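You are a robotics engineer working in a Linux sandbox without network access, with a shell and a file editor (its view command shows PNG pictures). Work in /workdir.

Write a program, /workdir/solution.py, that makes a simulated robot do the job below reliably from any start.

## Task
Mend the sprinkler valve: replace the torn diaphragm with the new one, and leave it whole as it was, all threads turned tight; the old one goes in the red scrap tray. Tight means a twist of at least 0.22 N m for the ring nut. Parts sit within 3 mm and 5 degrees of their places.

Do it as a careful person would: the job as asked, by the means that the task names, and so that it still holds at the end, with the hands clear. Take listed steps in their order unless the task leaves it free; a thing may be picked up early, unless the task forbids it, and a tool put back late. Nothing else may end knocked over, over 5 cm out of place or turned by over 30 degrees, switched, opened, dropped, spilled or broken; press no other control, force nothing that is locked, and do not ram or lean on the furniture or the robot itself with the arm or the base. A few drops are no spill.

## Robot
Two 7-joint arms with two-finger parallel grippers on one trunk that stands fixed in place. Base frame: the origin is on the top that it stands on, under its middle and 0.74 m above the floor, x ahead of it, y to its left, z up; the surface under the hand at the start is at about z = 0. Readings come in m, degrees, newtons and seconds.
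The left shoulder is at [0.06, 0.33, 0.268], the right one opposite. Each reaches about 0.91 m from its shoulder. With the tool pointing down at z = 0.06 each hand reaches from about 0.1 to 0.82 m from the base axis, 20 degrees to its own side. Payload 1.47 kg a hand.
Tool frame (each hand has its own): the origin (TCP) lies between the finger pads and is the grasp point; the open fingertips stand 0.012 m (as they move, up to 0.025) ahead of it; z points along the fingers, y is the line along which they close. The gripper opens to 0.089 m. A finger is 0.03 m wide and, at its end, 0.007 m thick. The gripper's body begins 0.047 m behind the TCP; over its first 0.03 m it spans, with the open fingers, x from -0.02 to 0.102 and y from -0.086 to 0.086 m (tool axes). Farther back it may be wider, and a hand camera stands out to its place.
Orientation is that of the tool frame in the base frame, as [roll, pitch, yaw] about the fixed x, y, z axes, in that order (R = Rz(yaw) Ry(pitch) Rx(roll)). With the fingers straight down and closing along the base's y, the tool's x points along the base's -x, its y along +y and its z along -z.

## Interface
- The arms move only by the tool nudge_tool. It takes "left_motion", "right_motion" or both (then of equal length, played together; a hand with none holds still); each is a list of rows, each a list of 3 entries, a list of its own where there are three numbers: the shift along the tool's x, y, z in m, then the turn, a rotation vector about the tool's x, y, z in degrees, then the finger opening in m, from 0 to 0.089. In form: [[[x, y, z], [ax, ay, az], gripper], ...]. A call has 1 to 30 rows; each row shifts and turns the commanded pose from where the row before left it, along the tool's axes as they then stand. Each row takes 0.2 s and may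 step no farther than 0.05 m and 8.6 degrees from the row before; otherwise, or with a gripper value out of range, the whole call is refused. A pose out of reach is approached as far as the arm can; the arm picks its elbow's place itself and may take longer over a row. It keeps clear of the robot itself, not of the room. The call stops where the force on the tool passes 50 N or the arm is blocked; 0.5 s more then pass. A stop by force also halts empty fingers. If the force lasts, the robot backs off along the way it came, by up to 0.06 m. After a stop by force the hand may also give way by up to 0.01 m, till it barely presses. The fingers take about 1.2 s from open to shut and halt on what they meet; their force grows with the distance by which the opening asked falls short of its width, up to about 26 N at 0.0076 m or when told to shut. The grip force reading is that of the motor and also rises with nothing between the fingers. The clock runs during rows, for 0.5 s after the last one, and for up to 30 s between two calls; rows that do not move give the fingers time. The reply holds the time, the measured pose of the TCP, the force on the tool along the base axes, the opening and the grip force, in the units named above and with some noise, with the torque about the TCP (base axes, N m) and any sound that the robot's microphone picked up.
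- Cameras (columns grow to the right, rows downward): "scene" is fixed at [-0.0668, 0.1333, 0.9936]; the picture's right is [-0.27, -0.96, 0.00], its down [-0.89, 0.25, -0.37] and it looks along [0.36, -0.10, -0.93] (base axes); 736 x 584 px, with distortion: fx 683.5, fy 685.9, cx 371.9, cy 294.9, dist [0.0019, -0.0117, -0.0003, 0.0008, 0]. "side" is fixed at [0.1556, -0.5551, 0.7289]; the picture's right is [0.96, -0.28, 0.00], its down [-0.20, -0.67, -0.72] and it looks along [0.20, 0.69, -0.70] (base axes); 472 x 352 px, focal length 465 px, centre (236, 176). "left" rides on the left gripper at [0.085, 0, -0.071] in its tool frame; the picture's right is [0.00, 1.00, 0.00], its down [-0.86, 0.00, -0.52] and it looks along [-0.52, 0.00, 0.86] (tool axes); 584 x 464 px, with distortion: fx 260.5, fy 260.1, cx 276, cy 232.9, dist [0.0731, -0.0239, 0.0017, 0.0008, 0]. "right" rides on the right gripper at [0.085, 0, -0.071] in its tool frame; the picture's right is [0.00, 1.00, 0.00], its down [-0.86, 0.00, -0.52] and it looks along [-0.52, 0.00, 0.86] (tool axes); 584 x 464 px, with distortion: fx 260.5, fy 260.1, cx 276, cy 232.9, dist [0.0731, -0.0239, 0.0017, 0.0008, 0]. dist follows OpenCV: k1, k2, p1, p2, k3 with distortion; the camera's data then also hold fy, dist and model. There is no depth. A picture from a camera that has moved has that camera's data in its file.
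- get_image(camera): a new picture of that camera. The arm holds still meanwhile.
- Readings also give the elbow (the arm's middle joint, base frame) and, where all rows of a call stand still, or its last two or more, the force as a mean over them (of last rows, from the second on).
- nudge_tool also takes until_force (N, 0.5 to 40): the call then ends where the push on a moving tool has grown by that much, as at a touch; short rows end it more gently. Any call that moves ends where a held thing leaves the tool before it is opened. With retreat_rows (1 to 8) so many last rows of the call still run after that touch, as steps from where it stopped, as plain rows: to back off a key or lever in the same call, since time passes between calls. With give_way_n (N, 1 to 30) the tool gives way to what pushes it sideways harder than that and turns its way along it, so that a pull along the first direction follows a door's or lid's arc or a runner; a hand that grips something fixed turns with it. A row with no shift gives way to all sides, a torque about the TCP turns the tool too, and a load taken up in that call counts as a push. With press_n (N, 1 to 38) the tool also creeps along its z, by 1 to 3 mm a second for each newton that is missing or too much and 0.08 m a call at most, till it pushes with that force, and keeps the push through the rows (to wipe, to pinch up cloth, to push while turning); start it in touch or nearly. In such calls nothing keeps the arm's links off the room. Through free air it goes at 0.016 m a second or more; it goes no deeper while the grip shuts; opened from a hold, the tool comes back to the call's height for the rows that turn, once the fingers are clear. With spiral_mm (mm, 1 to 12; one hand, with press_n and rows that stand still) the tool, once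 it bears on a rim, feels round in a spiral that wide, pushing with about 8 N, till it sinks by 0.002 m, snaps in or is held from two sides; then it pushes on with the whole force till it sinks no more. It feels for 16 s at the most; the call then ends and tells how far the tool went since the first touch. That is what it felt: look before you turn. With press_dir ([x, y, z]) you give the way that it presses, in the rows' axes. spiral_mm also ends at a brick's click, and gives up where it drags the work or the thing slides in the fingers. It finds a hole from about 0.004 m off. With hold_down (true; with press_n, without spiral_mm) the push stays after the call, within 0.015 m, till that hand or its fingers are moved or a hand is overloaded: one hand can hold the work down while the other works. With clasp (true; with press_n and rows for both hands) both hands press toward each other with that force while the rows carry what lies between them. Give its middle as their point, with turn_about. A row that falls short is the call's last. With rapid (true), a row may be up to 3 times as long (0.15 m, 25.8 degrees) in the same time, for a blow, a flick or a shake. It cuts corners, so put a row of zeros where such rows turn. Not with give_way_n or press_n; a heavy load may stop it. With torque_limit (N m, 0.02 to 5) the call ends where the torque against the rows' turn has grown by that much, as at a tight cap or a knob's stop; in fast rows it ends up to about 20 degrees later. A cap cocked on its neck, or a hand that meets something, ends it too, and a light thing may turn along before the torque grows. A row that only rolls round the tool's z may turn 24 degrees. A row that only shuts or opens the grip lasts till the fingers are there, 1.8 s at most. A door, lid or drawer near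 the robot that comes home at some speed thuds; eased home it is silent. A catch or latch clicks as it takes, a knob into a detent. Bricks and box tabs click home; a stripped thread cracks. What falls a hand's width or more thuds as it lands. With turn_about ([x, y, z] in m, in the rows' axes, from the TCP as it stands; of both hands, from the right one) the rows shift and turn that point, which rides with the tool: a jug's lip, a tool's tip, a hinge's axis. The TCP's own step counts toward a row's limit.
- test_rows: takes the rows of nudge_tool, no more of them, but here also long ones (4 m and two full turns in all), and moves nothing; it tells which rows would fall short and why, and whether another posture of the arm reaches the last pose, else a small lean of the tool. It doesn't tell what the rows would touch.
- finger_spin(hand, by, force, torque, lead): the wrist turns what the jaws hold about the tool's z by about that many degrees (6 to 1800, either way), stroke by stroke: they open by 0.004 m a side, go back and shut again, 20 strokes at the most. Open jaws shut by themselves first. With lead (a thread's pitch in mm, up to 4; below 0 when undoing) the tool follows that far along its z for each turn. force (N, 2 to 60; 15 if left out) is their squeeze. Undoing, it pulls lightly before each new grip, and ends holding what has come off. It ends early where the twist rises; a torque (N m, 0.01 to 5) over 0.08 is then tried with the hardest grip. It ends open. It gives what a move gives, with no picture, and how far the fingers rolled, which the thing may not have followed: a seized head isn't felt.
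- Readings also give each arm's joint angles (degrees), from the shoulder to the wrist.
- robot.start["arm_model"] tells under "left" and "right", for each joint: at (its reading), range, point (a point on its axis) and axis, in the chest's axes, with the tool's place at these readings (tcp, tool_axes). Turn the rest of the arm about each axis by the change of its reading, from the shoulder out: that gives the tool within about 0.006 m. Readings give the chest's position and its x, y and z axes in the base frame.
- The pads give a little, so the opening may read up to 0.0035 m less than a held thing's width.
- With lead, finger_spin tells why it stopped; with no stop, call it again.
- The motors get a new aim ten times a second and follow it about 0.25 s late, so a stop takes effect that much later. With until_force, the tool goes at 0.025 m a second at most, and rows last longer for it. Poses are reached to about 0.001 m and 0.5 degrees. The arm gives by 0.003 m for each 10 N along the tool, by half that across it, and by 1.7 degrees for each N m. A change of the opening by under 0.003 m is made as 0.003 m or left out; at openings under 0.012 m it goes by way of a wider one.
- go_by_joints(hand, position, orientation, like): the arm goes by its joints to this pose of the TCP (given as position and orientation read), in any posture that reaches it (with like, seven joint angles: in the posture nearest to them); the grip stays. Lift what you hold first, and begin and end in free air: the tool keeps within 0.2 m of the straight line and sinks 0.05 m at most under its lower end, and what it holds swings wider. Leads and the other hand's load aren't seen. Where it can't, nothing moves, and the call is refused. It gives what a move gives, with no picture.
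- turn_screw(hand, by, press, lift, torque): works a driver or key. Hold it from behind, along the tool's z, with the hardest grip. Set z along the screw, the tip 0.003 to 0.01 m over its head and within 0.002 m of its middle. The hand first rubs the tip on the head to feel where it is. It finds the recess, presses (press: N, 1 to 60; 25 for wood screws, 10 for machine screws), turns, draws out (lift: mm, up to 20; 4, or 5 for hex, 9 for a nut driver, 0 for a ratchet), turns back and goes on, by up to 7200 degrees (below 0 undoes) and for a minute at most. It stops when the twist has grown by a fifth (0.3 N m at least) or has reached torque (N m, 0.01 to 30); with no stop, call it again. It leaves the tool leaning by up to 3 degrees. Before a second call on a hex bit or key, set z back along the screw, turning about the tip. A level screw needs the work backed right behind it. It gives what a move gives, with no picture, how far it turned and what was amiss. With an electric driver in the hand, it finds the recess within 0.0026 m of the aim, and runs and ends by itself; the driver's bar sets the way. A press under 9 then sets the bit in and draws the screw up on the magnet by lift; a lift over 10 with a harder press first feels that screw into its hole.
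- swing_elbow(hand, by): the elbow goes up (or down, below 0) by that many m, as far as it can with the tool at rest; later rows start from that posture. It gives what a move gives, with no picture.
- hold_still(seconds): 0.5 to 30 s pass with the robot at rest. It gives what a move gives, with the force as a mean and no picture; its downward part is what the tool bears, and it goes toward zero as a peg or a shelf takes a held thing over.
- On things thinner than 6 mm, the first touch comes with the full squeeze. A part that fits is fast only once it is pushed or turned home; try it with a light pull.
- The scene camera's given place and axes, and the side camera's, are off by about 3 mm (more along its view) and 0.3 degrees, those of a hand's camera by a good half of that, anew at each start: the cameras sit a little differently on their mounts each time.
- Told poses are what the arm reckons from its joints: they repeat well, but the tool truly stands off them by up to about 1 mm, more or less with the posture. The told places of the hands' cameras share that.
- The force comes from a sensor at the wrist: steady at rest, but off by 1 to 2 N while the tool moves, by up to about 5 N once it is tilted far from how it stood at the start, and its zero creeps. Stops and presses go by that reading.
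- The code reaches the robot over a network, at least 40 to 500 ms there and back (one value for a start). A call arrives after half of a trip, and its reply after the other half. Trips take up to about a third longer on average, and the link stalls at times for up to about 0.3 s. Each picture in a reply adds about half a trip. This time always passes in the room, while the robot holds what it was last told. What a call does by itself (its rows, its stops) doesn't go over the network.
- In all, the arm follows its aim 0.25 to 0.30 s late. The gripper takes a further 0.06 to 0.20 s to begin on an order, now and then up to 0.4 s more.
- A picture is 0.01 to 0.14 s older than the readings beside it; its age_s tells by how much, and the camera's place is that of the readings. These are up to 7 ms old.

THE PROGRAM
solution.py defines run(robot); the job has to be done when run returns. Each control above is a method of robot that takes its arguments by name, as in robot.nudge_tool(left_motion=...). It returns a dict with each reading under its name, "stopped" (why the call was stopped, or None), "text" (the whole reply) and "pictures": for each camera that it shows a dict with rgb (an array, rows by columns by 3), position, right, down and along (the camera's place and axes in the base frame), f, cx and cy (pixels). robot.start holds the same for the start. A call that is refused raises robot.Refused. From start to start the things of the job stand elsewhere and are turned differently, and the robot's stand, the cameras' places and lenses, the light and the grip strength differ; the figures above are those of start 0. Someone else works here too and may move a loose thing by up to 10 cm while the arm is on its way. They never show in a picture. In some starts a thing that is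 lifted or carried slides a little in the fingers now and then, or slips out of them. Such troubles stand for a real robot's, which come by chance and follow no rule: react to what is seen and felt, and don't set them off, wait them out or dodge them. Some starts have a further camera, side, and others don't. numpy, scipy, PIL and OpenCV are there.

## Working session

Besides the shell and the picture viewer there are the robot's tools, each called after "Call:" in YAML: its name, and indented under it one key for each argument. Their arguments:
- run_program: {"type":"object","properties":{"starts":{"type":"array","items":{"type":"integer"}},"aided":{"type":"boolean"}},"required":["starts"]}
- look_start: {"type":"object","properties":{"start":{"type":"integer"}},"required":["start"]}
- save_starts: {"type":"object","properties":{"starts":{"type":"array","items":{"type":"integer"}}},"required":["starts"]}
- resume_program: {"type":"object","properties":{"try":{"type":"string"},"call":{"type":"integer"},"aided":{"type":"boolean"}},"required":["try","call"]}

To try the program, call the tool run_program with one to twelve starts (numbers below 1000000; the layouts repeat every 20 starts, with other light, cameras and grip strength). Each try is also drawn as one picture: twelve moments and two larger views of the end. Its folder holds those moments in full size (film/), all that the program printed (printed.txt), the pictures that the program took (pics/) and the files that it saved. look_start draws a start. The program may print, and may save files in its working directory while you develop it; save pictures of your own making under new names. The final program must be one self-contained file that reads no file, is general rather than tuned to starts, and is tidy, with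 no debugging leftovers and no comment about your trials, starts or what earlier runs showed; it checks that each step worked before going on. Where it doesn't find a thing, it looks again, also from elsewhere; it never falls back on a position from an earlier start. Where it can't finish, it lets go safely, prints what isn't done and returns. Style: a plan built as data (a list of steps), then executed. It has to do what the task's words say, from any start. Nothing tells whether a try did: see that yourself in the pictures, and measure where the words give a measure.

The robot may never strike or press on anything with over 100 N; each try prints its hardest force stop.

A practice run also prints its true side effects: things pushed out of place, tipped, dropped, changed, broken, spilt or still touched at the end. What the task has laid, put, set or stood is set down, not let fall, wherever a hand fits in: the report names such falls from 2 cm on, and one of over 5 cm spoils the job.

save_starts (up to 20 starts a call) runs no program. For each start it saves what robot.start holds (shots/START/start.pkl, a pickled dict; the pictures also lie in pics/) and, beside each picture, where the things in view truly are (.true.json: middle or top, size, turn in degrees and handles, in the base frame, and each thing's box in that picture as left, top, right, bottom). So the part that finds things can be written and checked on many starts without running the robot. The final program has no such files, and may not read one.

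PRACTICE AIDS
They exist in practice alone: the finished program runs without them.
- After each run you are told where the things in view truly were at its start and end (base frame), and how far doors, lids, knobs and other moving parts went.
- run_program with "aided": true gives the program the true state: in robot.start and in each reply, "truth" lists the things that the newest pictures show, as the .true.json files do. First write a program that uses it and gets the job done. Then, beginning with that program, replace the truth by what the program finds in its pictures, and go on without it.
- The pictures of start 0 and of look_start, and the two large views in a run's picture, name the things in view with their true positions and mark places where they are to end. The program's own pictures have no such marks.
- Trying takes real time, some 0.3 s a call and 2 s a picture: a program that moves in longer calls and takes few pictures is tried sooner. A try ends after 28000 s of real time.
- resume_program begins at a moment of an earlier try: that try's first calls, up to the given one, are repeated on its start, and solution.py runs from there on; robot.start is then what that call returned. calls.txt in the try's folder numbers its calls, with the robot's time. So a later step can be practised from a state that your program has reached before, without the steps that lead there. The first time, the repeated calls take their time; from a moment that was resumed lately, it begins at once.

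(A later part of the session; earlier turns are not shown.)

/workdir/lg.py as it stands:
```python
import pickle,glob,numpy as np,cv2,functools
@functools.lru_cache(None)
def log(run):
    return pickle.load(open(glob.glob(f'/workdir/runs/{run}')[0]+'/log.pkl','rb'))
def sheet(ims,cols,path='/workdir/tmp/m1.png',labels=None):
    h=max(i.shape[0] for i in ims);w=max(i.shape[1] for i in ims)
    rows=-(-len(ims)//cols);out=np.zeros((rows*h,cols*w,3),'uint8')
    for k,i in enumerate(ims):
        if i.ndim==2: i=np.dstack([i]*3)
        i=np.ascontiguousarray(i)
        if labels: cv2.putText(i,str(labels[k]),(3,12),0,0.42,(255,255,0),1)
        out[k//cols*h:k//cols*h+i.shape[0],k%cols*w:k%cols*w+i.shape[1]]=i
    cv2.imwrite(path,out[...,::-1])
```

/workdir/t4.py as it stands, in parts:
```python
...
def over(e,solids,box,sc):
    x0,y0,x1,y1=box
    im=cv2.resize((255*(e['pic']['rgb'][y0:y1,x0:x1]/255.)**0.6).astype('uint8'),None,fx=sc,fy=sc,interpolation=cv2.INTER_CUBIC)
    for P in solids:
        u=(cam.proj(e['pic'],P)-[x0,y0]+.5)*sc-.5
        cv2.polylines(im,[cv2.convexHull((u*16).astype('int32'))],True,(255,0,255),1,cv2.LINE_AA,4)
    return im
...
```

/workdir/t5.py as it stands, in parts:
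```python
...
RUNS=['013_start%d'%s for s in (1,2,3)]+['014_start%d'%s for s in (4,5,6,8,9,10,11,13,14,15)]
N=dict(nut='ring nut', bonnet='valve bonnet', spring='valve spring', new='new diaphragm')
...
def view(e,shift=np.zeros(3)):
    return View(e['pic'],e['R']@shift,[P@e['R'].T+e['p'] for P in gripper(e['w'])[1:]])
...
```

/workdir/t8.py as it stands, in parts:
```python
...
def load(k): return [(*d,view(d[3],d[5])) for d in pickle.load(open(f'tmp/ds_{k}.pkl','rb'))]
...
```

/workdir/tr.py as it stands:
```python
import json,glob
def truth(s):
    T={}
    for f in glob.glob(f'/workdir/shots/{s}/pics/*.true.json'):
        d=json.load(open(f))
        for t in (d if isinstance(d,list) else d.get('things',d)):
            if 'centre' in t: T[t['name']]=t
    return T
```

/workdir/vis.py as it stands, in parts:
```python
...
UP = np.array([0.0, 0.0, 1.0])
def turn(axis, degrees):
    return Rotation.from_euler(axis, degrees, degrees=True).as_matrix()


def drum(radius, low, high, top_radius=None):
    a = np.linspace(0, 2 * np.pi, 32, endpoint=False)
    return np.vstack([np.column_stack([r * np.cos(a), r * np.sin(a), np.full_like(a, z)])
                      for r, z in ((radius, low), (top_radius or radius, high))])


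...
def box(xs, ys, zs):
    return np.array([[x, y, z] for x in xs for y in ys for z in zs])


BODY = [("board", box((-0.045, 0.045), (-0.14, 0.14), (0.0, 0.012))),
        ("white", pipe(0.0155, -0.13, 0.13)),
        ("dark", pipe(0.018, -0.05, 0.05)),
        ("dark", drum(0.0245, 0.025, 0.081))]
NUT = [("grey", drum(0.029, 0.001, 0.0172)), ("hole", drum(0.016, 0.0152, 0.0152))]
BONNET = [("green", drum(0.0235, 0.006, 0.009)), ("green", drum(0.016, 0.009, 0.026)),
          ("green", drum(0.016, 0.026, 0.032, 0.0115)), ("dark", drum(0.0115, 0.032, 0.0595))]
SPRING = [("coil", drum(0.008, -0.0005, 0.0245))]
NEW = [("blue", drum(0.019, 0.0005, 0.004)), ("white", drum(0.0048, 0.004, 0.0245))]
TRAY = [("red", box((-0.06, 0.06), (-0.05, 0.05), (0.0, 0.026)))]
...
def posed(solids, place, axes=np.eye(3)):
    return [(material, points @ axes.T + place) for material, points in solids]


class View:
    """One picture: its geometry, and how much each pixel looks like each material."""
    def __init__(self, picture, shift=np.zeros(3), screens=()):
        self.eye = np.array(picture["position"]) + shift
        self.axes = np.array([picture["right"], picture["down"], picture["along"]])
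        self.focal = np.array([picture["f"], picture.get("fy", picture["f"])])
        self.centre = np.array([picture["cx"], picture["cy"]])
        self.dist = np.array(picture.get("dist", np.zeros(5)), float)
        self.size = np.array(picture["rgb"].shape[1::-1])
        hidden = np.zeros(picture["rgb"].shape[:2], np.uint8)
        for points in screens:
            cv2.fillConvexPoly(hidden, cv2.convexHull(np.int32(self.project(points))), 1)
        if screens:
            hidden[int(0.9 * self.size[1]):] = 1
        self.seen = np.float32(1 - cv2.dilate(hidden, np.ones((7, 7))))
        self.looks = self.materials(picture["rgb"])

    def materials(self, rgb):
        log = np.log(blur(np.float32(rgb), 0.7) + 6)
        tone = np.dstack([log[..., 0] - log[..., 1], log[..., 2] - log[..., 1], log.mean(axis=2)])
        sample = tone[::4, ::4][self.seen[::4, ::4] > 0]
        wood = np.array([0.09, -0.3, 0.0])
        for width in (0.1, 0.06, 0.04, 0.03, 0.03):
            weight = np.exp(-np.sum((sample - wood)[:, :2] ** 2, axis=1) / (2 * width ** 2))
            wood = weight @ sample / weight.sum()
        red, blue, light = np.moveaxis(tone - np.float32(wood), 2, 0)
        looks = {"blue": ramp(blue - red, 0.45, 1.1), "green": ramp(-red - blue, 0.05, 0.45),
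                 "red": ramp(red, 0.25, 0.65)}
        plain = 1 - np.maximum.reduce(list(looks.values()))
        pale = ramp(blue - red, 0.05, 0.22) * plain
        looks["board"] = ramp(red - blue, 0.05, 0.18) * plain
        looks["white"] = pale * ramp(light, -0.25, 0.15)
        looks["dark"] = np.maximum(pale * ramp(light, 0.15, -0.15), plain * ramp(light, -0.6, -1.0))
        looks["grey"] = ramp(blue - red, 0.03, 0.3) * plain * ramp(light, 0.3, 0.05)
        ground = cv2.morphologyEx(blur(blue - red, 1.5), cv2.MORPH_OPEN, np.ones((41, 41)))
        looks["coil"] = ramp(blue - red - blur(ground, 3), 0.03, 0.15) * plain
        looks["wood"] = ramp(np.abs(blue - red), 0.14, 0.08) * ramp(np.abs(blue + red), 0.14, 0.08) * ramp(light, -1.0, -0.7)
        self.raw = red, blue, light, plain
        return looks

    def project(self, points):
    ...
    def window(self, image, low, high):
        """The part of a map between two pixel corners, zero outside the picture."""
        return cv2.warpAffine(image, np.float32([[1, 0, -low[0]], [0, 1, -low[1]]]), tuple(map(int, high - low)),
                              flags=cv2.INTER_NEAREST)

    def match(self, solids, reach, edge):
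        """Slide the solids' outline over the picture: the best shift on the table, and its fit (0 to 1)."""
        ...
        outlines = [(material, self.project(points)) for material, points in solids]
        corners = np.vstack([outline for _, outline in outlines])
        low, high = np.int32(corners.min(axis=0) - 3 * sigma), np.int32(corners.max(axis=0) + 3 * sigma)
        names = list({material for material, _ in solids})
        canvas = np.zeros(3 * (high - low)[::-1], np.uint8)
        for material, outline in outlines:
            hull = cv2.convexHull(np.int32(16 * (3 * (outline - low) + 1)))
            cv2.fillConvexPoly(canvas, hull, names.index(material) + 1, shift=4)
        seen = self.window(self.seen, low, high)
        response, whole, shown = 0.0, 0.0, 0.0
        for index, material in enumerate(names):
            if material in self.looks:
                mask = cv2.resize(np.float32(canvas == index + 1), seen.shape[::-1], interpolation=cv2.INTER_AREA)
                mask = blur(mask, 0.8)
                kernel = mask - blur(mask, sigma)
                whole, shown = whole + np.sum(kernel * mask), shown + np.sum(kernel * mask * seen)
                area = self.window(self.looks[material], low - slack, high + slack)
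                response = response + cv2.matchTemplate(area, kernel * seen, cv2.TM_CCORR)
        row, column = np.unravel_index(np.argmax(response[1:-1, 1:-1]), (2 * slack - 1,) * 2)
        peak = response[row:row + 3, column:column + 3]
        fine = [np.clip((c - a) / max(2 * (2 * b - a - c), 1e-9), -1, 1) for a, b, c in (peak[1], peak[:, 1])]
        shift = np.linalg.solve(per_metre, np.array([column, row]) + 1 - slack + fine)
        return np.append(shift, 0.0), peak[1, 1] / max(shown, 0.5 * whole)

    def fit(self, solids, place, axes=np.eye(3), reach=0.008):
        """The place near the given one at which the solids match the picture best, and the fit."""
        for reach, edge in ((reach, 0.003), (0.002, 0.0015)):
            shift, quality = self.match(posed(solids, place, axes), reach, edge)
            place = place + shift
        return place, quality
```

View /workdir/tmp/m1.png

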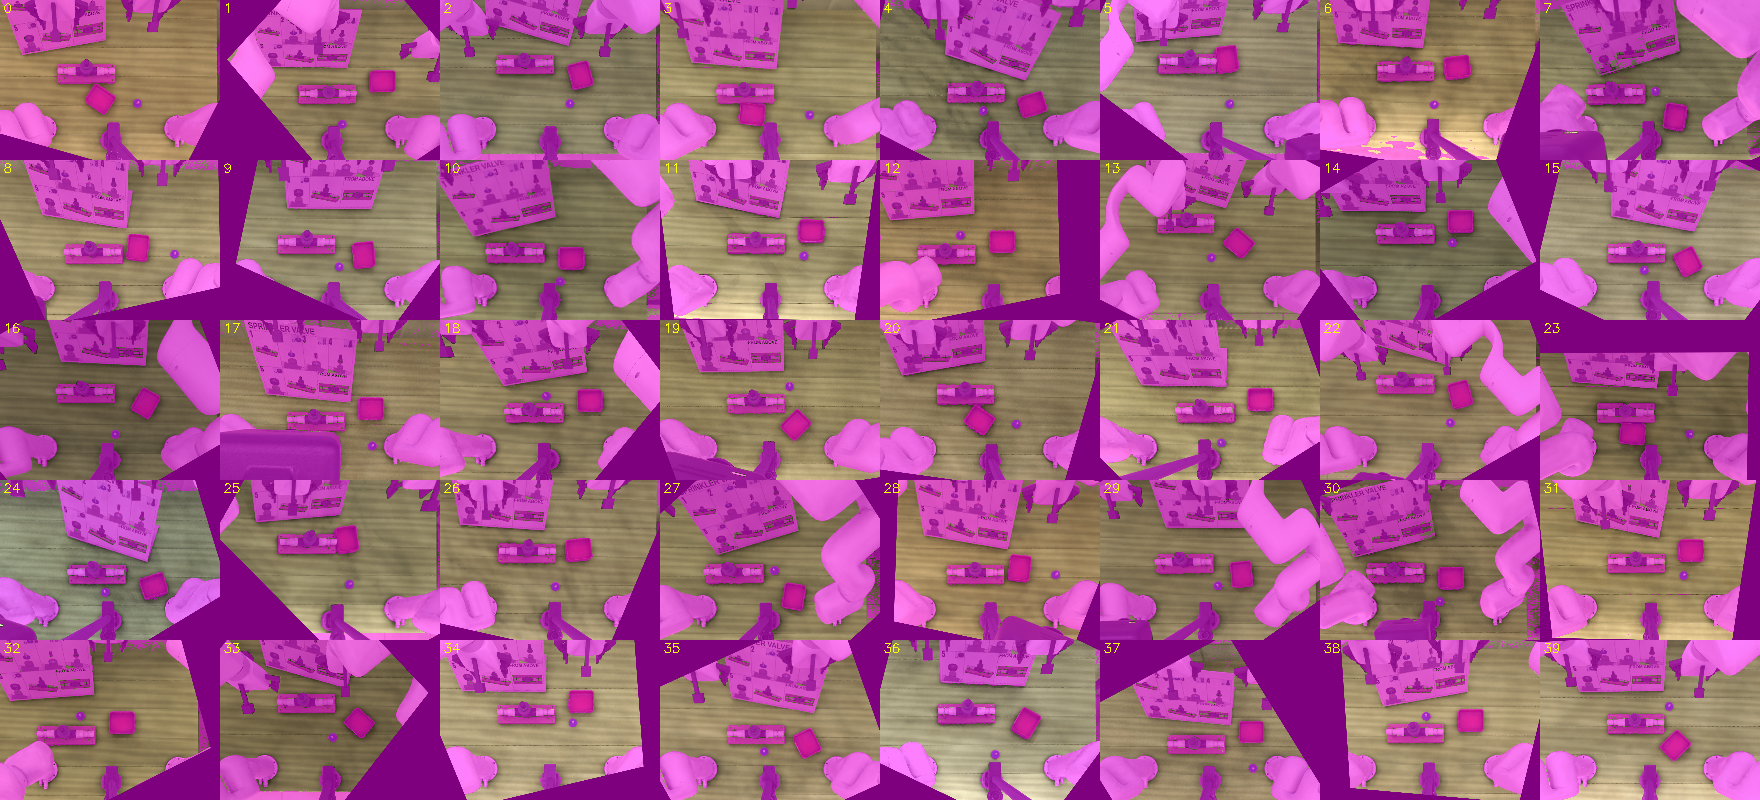

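```bash
cd /workdir
python3 - <<'E'
s=open('vis.py').read()
a=s.index('        hidden = np.zeros'); b=s.index('    def materials')
s=s[:a]+'''        self.seen = np.ones(picture["rgb"].shape[:2], np.float32)
        if screens:
            self.seen[int(0.9 * self.size[1]):] = 0
            self.seen *= 1 - self.outline(screens)
        self.looks = self.materials(picture["rgb"])

    def outline(self, hulls):
        """The pixels that these convex solids cover, with a small border."""
        mask = np.zeros(self.size[::-1], np.uint8)
        for points in hulls:
            cv2.fillConvexPoly(mask, cv2.convexHull(np.int32(self.project(points))), 1)
        return cv2.dilate(mask, np.ones((7, 7)))

    def sample(self, image, points):
        pixels = np.float32(self.project(points)).reshape(len(points), -1, 2)
        return cv2.remap(np.float32(image * self.seen), pixels, None, cv2.INTER_LINEAR).reshape(points.shape[:-1])

'''+s[b:]
s=s.replace("self.window(self.looks[material], low - slack, high + slack)","self.window(self.looks[material], low - slack, high + slack) * around").replace("        seen = self.window(self.seen, low, high)\n","        seen, around = self.window(self.seen, low, high), self.window(self.seen, low - slack, high + slack)\n")
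s=s.replace("        self.raw = red, blue, light, plain\n","")
s+='''
    def search(self, solids, key, zone, poses):
        """The best match in a zone of the table: (fit, place, axes). Poses are the axes to try."""
        height = np.mean([points[:, 2].max() for material, points in solids if material == key])
        hits = zone[self.sample(self.looks[key], zone + height * UP) > 0.45]
        found = []
        for seed in np.unique(np.round(hits / [0.025, 0.025, 0.001]), axis=0) * [0.025, 0.025, 0.001]:
            for axes in poses:
                shift, quality = self.match(posed(solids, seed, axes), 0.018, 0.004)
                found.append((quality, seed + shift, axes))
        results = []
        for _, place, axes in sorted(found, key=lambda item: -item[0]):
            if len(results) < 6 and all(np.linalg.norm(place - other[1]) > 0.015 for other in results):
                place, quality = self.fit(solids, place, axes)
                for step in (8, 4, 2, 1) * (len(poses) > 1):
                    trials = [(*self.fit(solids, place, other), other) for other in (turn("z", step) @ axes, turn("z", -step) @ axes)]
                    place, quality, axes = max(trials + [(place, quality, axes)], key=lambda item: item[1])
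                rim = drum(np.abs(np.vstack([p for _, p in solids])[:, :2]).max() + 0.018, 0, 0) + place * [1, 1, 0]
                results.append((quality, place, axes, self.sample(self.looks["wood"], rim).mean()))
        return sorted(results, key=lambda item: -item[0])
'''
open('vis.py','w').write(s)
E
cat > t10.py <<'E'
from lg import *
import time
from vis import *
from tr import truth
VALVE=BODY+posed(NUT[:1],.072*UP)+posed(BONNET[1:],.075*UP)
X,Y=np.meshgrid(np.arange(0,.62,.004),np.arange(-.5,.5,.004),indexing='ij'); Z=np.stack([X,Y,0*X],-1).reshape(-1,3)
Z=Z[:30000] if 0 else Z
def zone(): return Z.reshape(*X.shape,3)
H=[turn('z',a) for a in range(0,180,15)]
for cam_ in ('scene','side'):
  st={}
  for s in range(40):
    d=pickle.load(open(f'shots/{s}/start.pkl','rb'))
    if cam_ not in d['pictures']: continue
    v=View(d['pictures'][cam_]); T={**truth(s%20),**truth(s%20+20)}
    for n,S,key,P in (('ring nut',VALVE,'green',H),('red scrap tray',TRAY,'red',H),('new diaphragm',NEW,'blue',[np.eye(3)])):
        t=time.time(); R=v.search(S,key,zone(),P); t=time.time()-t
        c=np.array(T[n]['centre'][:2]) if n in T else (R[0][1][:2] if R else 0)
        tr=[r for r in R if np.linalg.norm(r[1][:2]-c)<.015]; fa=[r for r in R if np.linalg.norm(r[1][:2]-c)>=.015 and r[3]>.25]
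        st.setdefault(n,[]).append((s,tr[0][0] if tr else 0,tr[0][3] if tr else 0,1000*np.linalg.norm(tr[0][1][:2]-c) if tr else 0,fa[0][0] if fa else 0,t,np.degrees(np.arcsin(tr[0][2][1,0])) if tr and n=='ring nut' else 0))
  for n,A in st.items():
    A=np.array(A); o=A[np.argsort(A[:,1])]
    print(cam_,n,len(A),'lowQ',[(int(a[0]),round(a[1],2)) for a in o[:6]],'medQ',np.median(A[:,1]).round(2),'wood',np.sort(A[:,2])[:4].round(2),'err',A[:,3].max().round(1),'false',np.sort(A[:,4])[-4:].round(2),'t',A[:,5].max().round(1),'ang',np.abs(A[:,6]).max().round(1),flush=True)
E
python3 t10.py | sed 's/np.float64//g'
```

```text
scene ring nut 40 lowQ [(12, (0.56)), (11, (0.57)), (23, (0.57)), (20, (0.57)), (30, (0.6)), (21, (0.61))] medQ 0.67 wood [0.45 0.66 0.67 0.69] err 12.8 false [0.17 0.18 0.19 0.19] t 3.1 ang 0.0
scene red scrap tray 40 lowQ [(9, (0.54)), (26, (0.55)), (11, (0.55)), (25, (0.56)), (31, (0.58)), (6, (0.6))] medQ 0.71 wood [0.59 0.63 0.66 0.71] err 12.5 false [0.47 0.47 0.47 0.48] t 1.0 ang 0.0
scene new diaphragm 40 lowQ [(10, (1.0)), (7, (1.01)), (18, (1.01)), (32, (1.01)), (30, (1.02)), (28, (1.03))] medQ 1.07 wood [0.84 0.84 0.87 0.91] err 12.5 false [0.14 0.15 0.16 0.18] t 0.1 ang 0.0
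side ring nut 40 lowQ [(10, (0.22)), (1, (0.45)), (31, (0.47)), (17, (0.51)), (23, (0.55)), (37, (0.55))] medQ 0.7 wood [0.18 0.18 0.22 0.29] err 12.1 false [0.18 0.2  0.23 0.23] t 2.4 ang 2.0
side red scrap tray 40 lowQ [(12, (0.0)), (8, (0.0)), (22, (0.0)), (17, (0.0)), (26, (0.0)), (30, (0.0))] medQ 0.58 wood [0. 0. 0. 0.] err 13.8 false [0.58 0.59 0.68 0.74] t 1.1 ang 0.0
side new diaphragm 40 lowQ [(4, (0.0)), (10, (0.0)), (23, (0.0)), (3, (0.26)), (36, (0.39)), (22, (0.42))] medQ 0.89 wood [0.   0.   0.   0.33] err 11.1 false [0.   0.   0.   0.14] t 0.0 ang 0.0
```

```bash
cd /workdir; cat > t11.py <<'E'
from lg import *
import lg,time
from vis import *
from t5 import RUNS,N,view
X,Y=np.meshgrid(np.arange(-.15,.15,.004),np.arange(-.15,.15,.004),indexing='ij'); Z=np.stack([X,Y,0*X],-1)
SH=dict(nut=(NUT,'grey'),bonnet=(BONNET,'green'),spring=(SPRING,'coil'),new=(NEW,'blue'))
MAST=[drum(.045,0,.35),box((-.05,.06),(-.025,.025),(.08,.115))]
st={}
for r in RUNS:
    K={}
    for e in log(r):
        for t in e['truth']:
            if 'centre' in t: K[t['name']]=t
        if e['tag']=='high': V=np.array([*K['ring nut']['centre'][:2],0])
        if e['held'] or not e['tag'].endswith(('far','hover')): continue
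        P={k:np.array([*K[n]['centre'][:2],K[n]['foot_top_z'][0]]) for k,n in N.items() if n in K}
        for k,(S,key) in SH.items():
            v=view(e)
            hide=[p+V for _,p in BODY]+MAST+[p+P[j] for j in P if j!=k for _,p in SH[j][0]]
            if 'red scrap tray' in K: t=K['red scrap tray']; hide+=[p for _,p in posed(TRAY,np.array([*t['centre'][:2],0]),turn('z',t['yaw']))]
            if P[k][2]>.01: hide+=[p+P[k] for _,p in S]
            v.seen*=1-v.outline(hide)
            t=time.time(); R=v.search(S,key,Z+e['p']*[1,1,0],[np.eye(3)]); t=time.time()-t
            vis_=P[k][2]<.01 and np.abs(P[k]-e['p'])[:2].max()<.12 and v.sample(np.ones_like(v.seen),np.vstack([p for _,p in S])+P[k]).mean()>.9
            tr=[x for x in R if np.linalg.norm(x[1]-P[k])<.008]; fa=[x for x in R if np.linalg.norm(x[1]-P[k])>.03 and x[3]>.25]
            st.setdefault(k,[]).append((r[4:]+e['tag'],vis_,tr[0][0] if tr else 0,tr[0][3] if tr else 0,fa[0][0] if fa else 0,t))
    lg.log.cache_clear()
for k,A in st.items():
    B=[a for a in A if a[1]]
    print(k,len(A),len(B),'low',[(a[0],round(a[2],2)) for a in sorted(B,key=lambda a:a[2])[:5]],'med',np.median([a[2] for a in B]).round(2),'wood',np.sort([a[3] for a in B])[:5].round(2),'\n   false',[(a[0],round(a[4],2)) for a in sorted(A,key=lambda a:-a[4])[:6]],'t',max(a[5] for a in A))
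E
python3 t11.py | sed 's/np.float[0-9]*//g'
```

```text
Traceback (most recent call last):
  File "/workdir/t11.py", line 21, in <module>
    if P[k][2]>.01: hide+=[p+P[k] for _,p in S]
       ~^^^
KeyError: 'spring'
```

```bash
cd /workdir; sed -i 's/^            v=view(e)$/            if k not in P: continue\n            v=view(e)/' t11.py; python3 t11.py | sed 's/np.float[0-9]*//g'
```

```text
nut 190 103 low [('start4spring:hover', (0.61)), ('start4bonnet:hover', (0.62)), ('start4old:hover', (0.64)), ('start4bonnet:far', (0.65)), ('start11nut:hover', (0.66))] med 0.78 wood [0.49 0.52 0.56 0.56 0.56] 
   false [('start10new:far', (0.42)), ('start1new:far', (0.29)), ('start10new:far', (0.25)), ('start10nut:hover', (0.2)), ('start5spring:hover', (0.18)), ('start10spring:far', (0.18))] t 0.1260383129119873
bonnet 190 68 low [('start11spring:hover', (0.77)), ('start11old:hover', (0.79)), ('start11spring:far', (0.81)), ('start11old:far', (0.83)), ('start11bonnet:hover', (0.86))] med 0.95 wood [0.18 0.21 0.22 0.22 0.28] 
   false [('start14new:far', (0.17)), ('start14spring:far', (0.15)), ('start6spring:far', (0.15)), ('start14old:far', (0.15)), ('start14spring:hover', (0.14)), ('start14old:hover', (0.14))] t 0.08586955070495605
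new 190 31 low [('start1new:hover', (0.91)), ('start10new:hover', (0.92)), ('start2new:hover', (0.93)), ('start11new:hover', (0.96)), ('start10new:hover', (0.96))] med 1.02 wood [0.81 0.84 0.84 0.84 0.84] 
   false [('start1bonnet:far', 0), ('start1bonnet:hover', 0), ('start1spring:far', 0), ('start1spring:hover', 0), ('start1old:far', 0), ('start1old:hover', 0)] t 0.03810262680053711
spring 164 49 low [('start1new:far', (0.81)), ('start2old:far', (0.87)), ('start6old:hover', (0.88)), ('start15old:far', (0.89)), ('start9spring:far', (0.91))] med 0.98 wood [0.56 0.62 0.66 0.78 0.83] 
   false [('start11spring:hover', (0.96)), ('start11spring:far', (0.77)), ('start11old:hover', (0.76)), ('start14old:hover', (0.75)), ('start14old:far', (0.68)), ('start10nut:far', (0.68))] t 0.087554931640625
```

```bash
cd /workdir; cat > t12.py <<'E'
s=open('t11.py').read()
s=s.replace("for k,(S,key) in SH.items():","for k,(S,key) in [('spring',SH['spring'])]:").replace("st={}","st={};ims=[]")
s=s.replace("            st.setdefault","""            for x in fa[:2]:
                if x[0]>.45:
                    u=np.int32(v.project(x[1]+.012*UP)); ims.append((x[0],'%.2f w%.2f %s'%(x[0],x[3],(x[1]-V)[:2].round(2)),cv2.resize(v.window(e['pic']['rgb'],u-40,u+40),None,fx=2.5,fy=2.5)))
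            st.setdefault""")
exec(s)
ims.sort(key=lambda a:-a[0]); print(len(ims)); ims=ims[:18]
sheet([i[2] for i in ims],9,labels=[i[1] for i in ims])
E
python3 t12.py >/dev/null
```

```text
(no output)
```

View /workdir/tmp/m1.png

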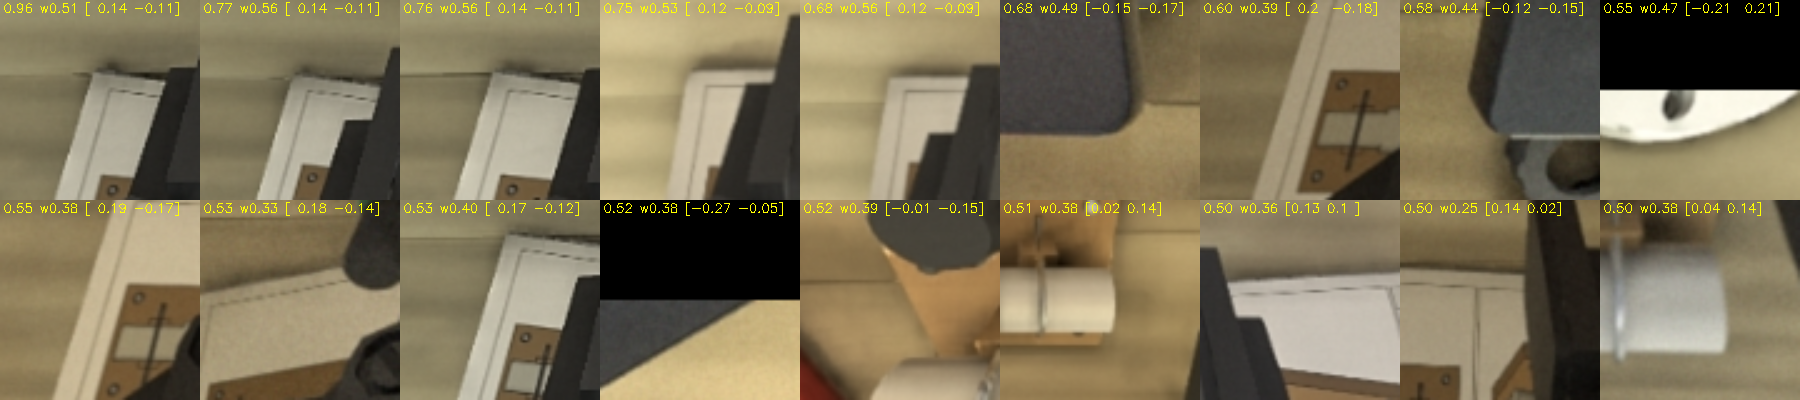

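```bash
cd /workdir; grep -h "tight at\|TEXT" runs/01[34]*/printed.txt | cut -c1-330 | sed 's/[0-9]\{2,\}\.[0-9]*/N/g' | sort | uniq -c | sort -rn | head -12; cat > t13.py <<'E'
from t4 import *
import lg
ims=[]
MAST=[drum(.04,0,.09),drum(.022,0,.4)+[-.02,0,0],box((-.05,.06),(-.025,.025),(.08,.115)),drum(.064,0,.01)+[.06,-.33,0],drum(.048,0,.3)+[.06,-.33,0]]
def tray(e):
    t=[t for t in e['truth'] if t['name']=='red scrap tray'][0]
    return [P@turn('z',t['yaw']).T+[*t['centre'][:2],0] for P in (box((-.06,.06),(-.05,.05),(.026,)),box((-.055,.055),(-.045,.045),(0,)))]
L=log('014_start9'); g=lambda tag,n=0:[e for e in L if e['tag']==tag][n]
for t in('old:carried','old:low','old:after'): ims.append(over(g(t),tray(g(t)),(0,0,584,464),1.0))
ims.append(over(g('survey'),MAST,(200,184,736,584),1.1))
L=log('014_start10'); ims.append(over(g('new:far'),MAST,(0,0,584,464),1.0))
L=log('014_start4'); ims.append(over(g('survey'),MAST,(200,184,736,584),1.1))
sheet(ims,3)
E
python3 t13.py
```

```text
      9 tight at 4 N
      7    TEXT ['fingers rolled: 1.0', 'strokes: 2', 'stopped: the twist at the wrist rose to the torque asked for']
      4    TEXT ['fingers rolled: 2.0', 'strokes: 2', 'stopped: the twist at the wrist rose to the torque asked for']
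      1 tight at 3 6.199999999999989
      1    TEXT ['fingers rolled: N', 'strokes: 2', 'stopped: the twist at the wrist rose to the torque asked for']
      1    TEXT ['fingers rolled: 9.0', 'strokes: 2', 'stopped: the twist at the wrist rose to the torque asked for']Traceback (most recent call last):
  File "/workdir/t13.py", line 9, in <module>
    for t in('old:carried','old:low','old:after'): ims.append(over(g(t),tray(g(t)),(0,0,584,464),1.0))
                                                                        ~~~~^^^^^^
  File "/workdir/t13.py", line 7, in tray
    return [P@turn('z',t['yaw']).T+[*t['centre'][:2],0] for P in (box((-.06,.06),(-.05,.05),(.026,)),box((-.055,.055),(-.045,.045),(0,)))]
                                     ~^^^^^^^^^^
KeyError: 'centre'
```

View /workdir/tmp/m1.png

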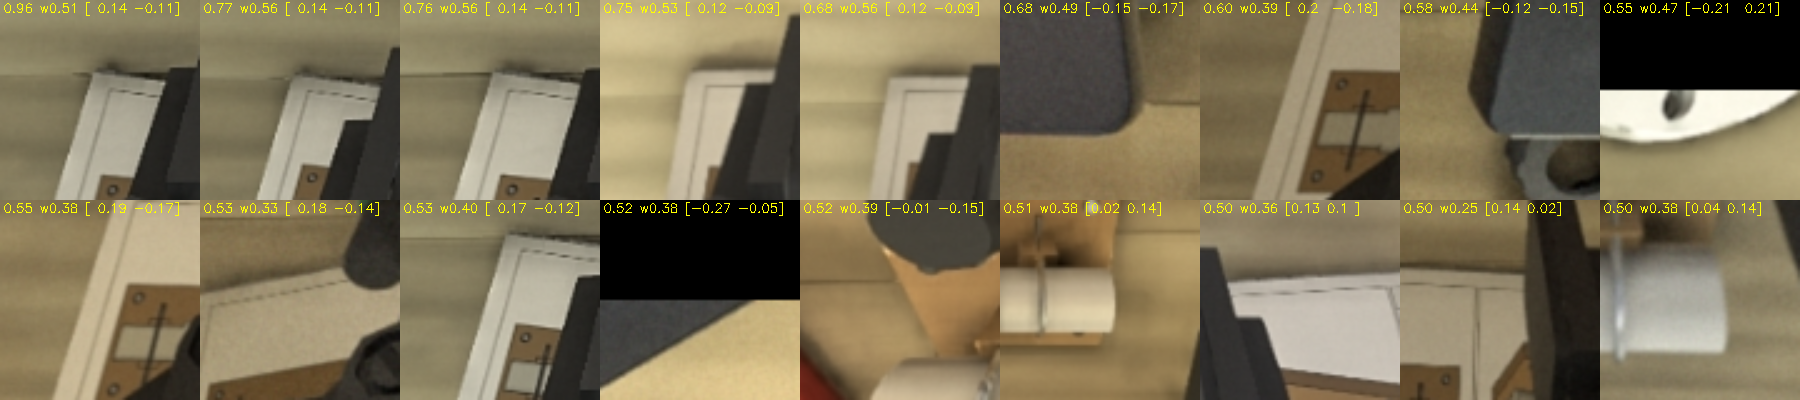

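```bash
cd /workdir; sed -i "s/t=\[t for t in e\['truth'\] if t\['name'\]=='red scrap tray'\]\[0\]/t=[t for t in L[0]['truth'] if t['name']=='red scrap tray' and 'centre' in t][0]/" t13.py; python3 t13.py && echo ok; grep -h "tight at" runs/01[34]*/printed.txt | tr '\n' ';'; grep -h "^strokes" runs/01[34]*/printed.txt | tr '\n' ';'
```

```text
tight at 4 171.9994763967053;tight at 4 172.20034906709094;tight at 3 6.199999999999989;tight at 4 172.60000000000002;tight at 4 172.5005236032947;tight at 4 172.60000000000002;tight at 4 173.19982546698623;tight at 4 172.5993018668815;tight at 4 172.5;tight at 4 173.89999999999998;strokes 4;strokes 5;strokes 4;strokes 4;strokes 5;strokes 3;strokes 4;strokes 4;strokes 4;strokes 4;strokes 4;strokes 5;strokes 3;strokes 4;strokes 5;Traceback (most recent call last):
  File "/workdir/t13.py", line 9, in <module>
    for t in('old:carried','old:low','old:after'): ims.append(over(g(t),tray(g(t)),(0,0,584,464),1.0))
                                                                        ~~~~^^^^^^
  File "/workdir/t13.py", line 6, in tray
    t=[t for t in L[0]['truth'] if t['name']=='red scrap tray' and 'centre' in t][0]
      ~~~~~~~~~~~~~~~~~~~~~~~~~~~~~~~~~~~~~~~~~~~~~~~~~~~~~~~~~~~~~~~~~~~~~~~~~~~^^^
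IndexError: list index out of range
```

View /workdir/tmp/m1.png

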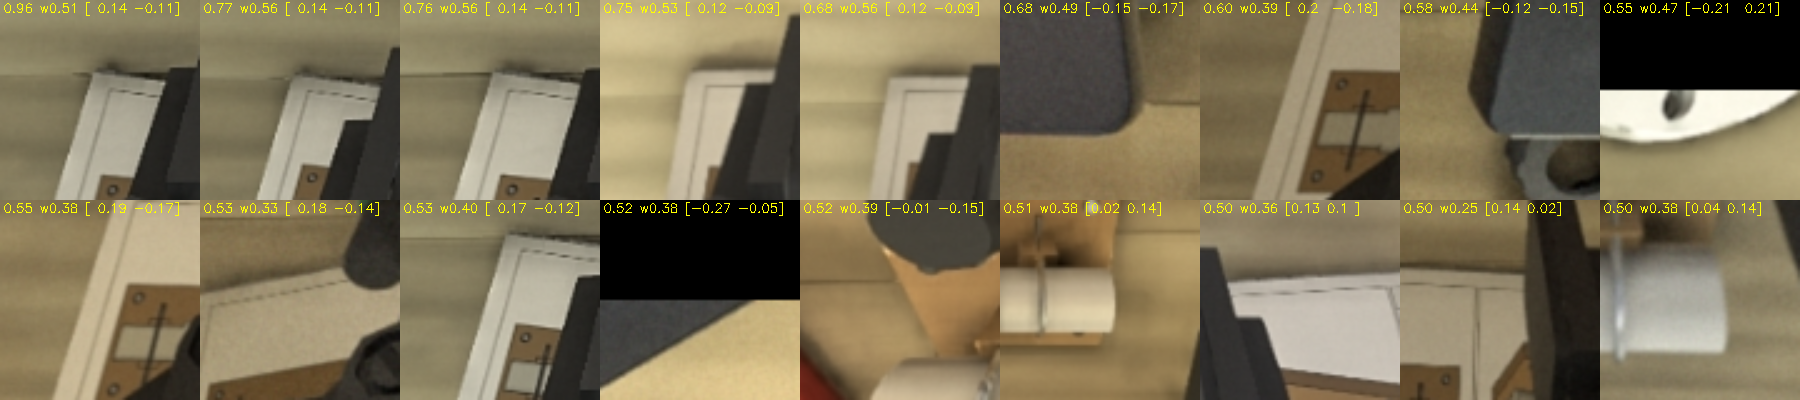

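```bash
cd /workdir; sed -i "s/    t=\[t for t in L\[0\].*/    import tr; t=tr.truth(9)['red scrap tray']/" t13.py; python3 t13.py && echo ok
```

```text
ok/workdir/t4.py:9: RuntimeWarning: invalid value encountered in cast
  cv2.polylines(im,[cv2.convexHull((u*16).astype('int32'))],True,(255,0,255),1,cv2.LINE_AA,4)
```

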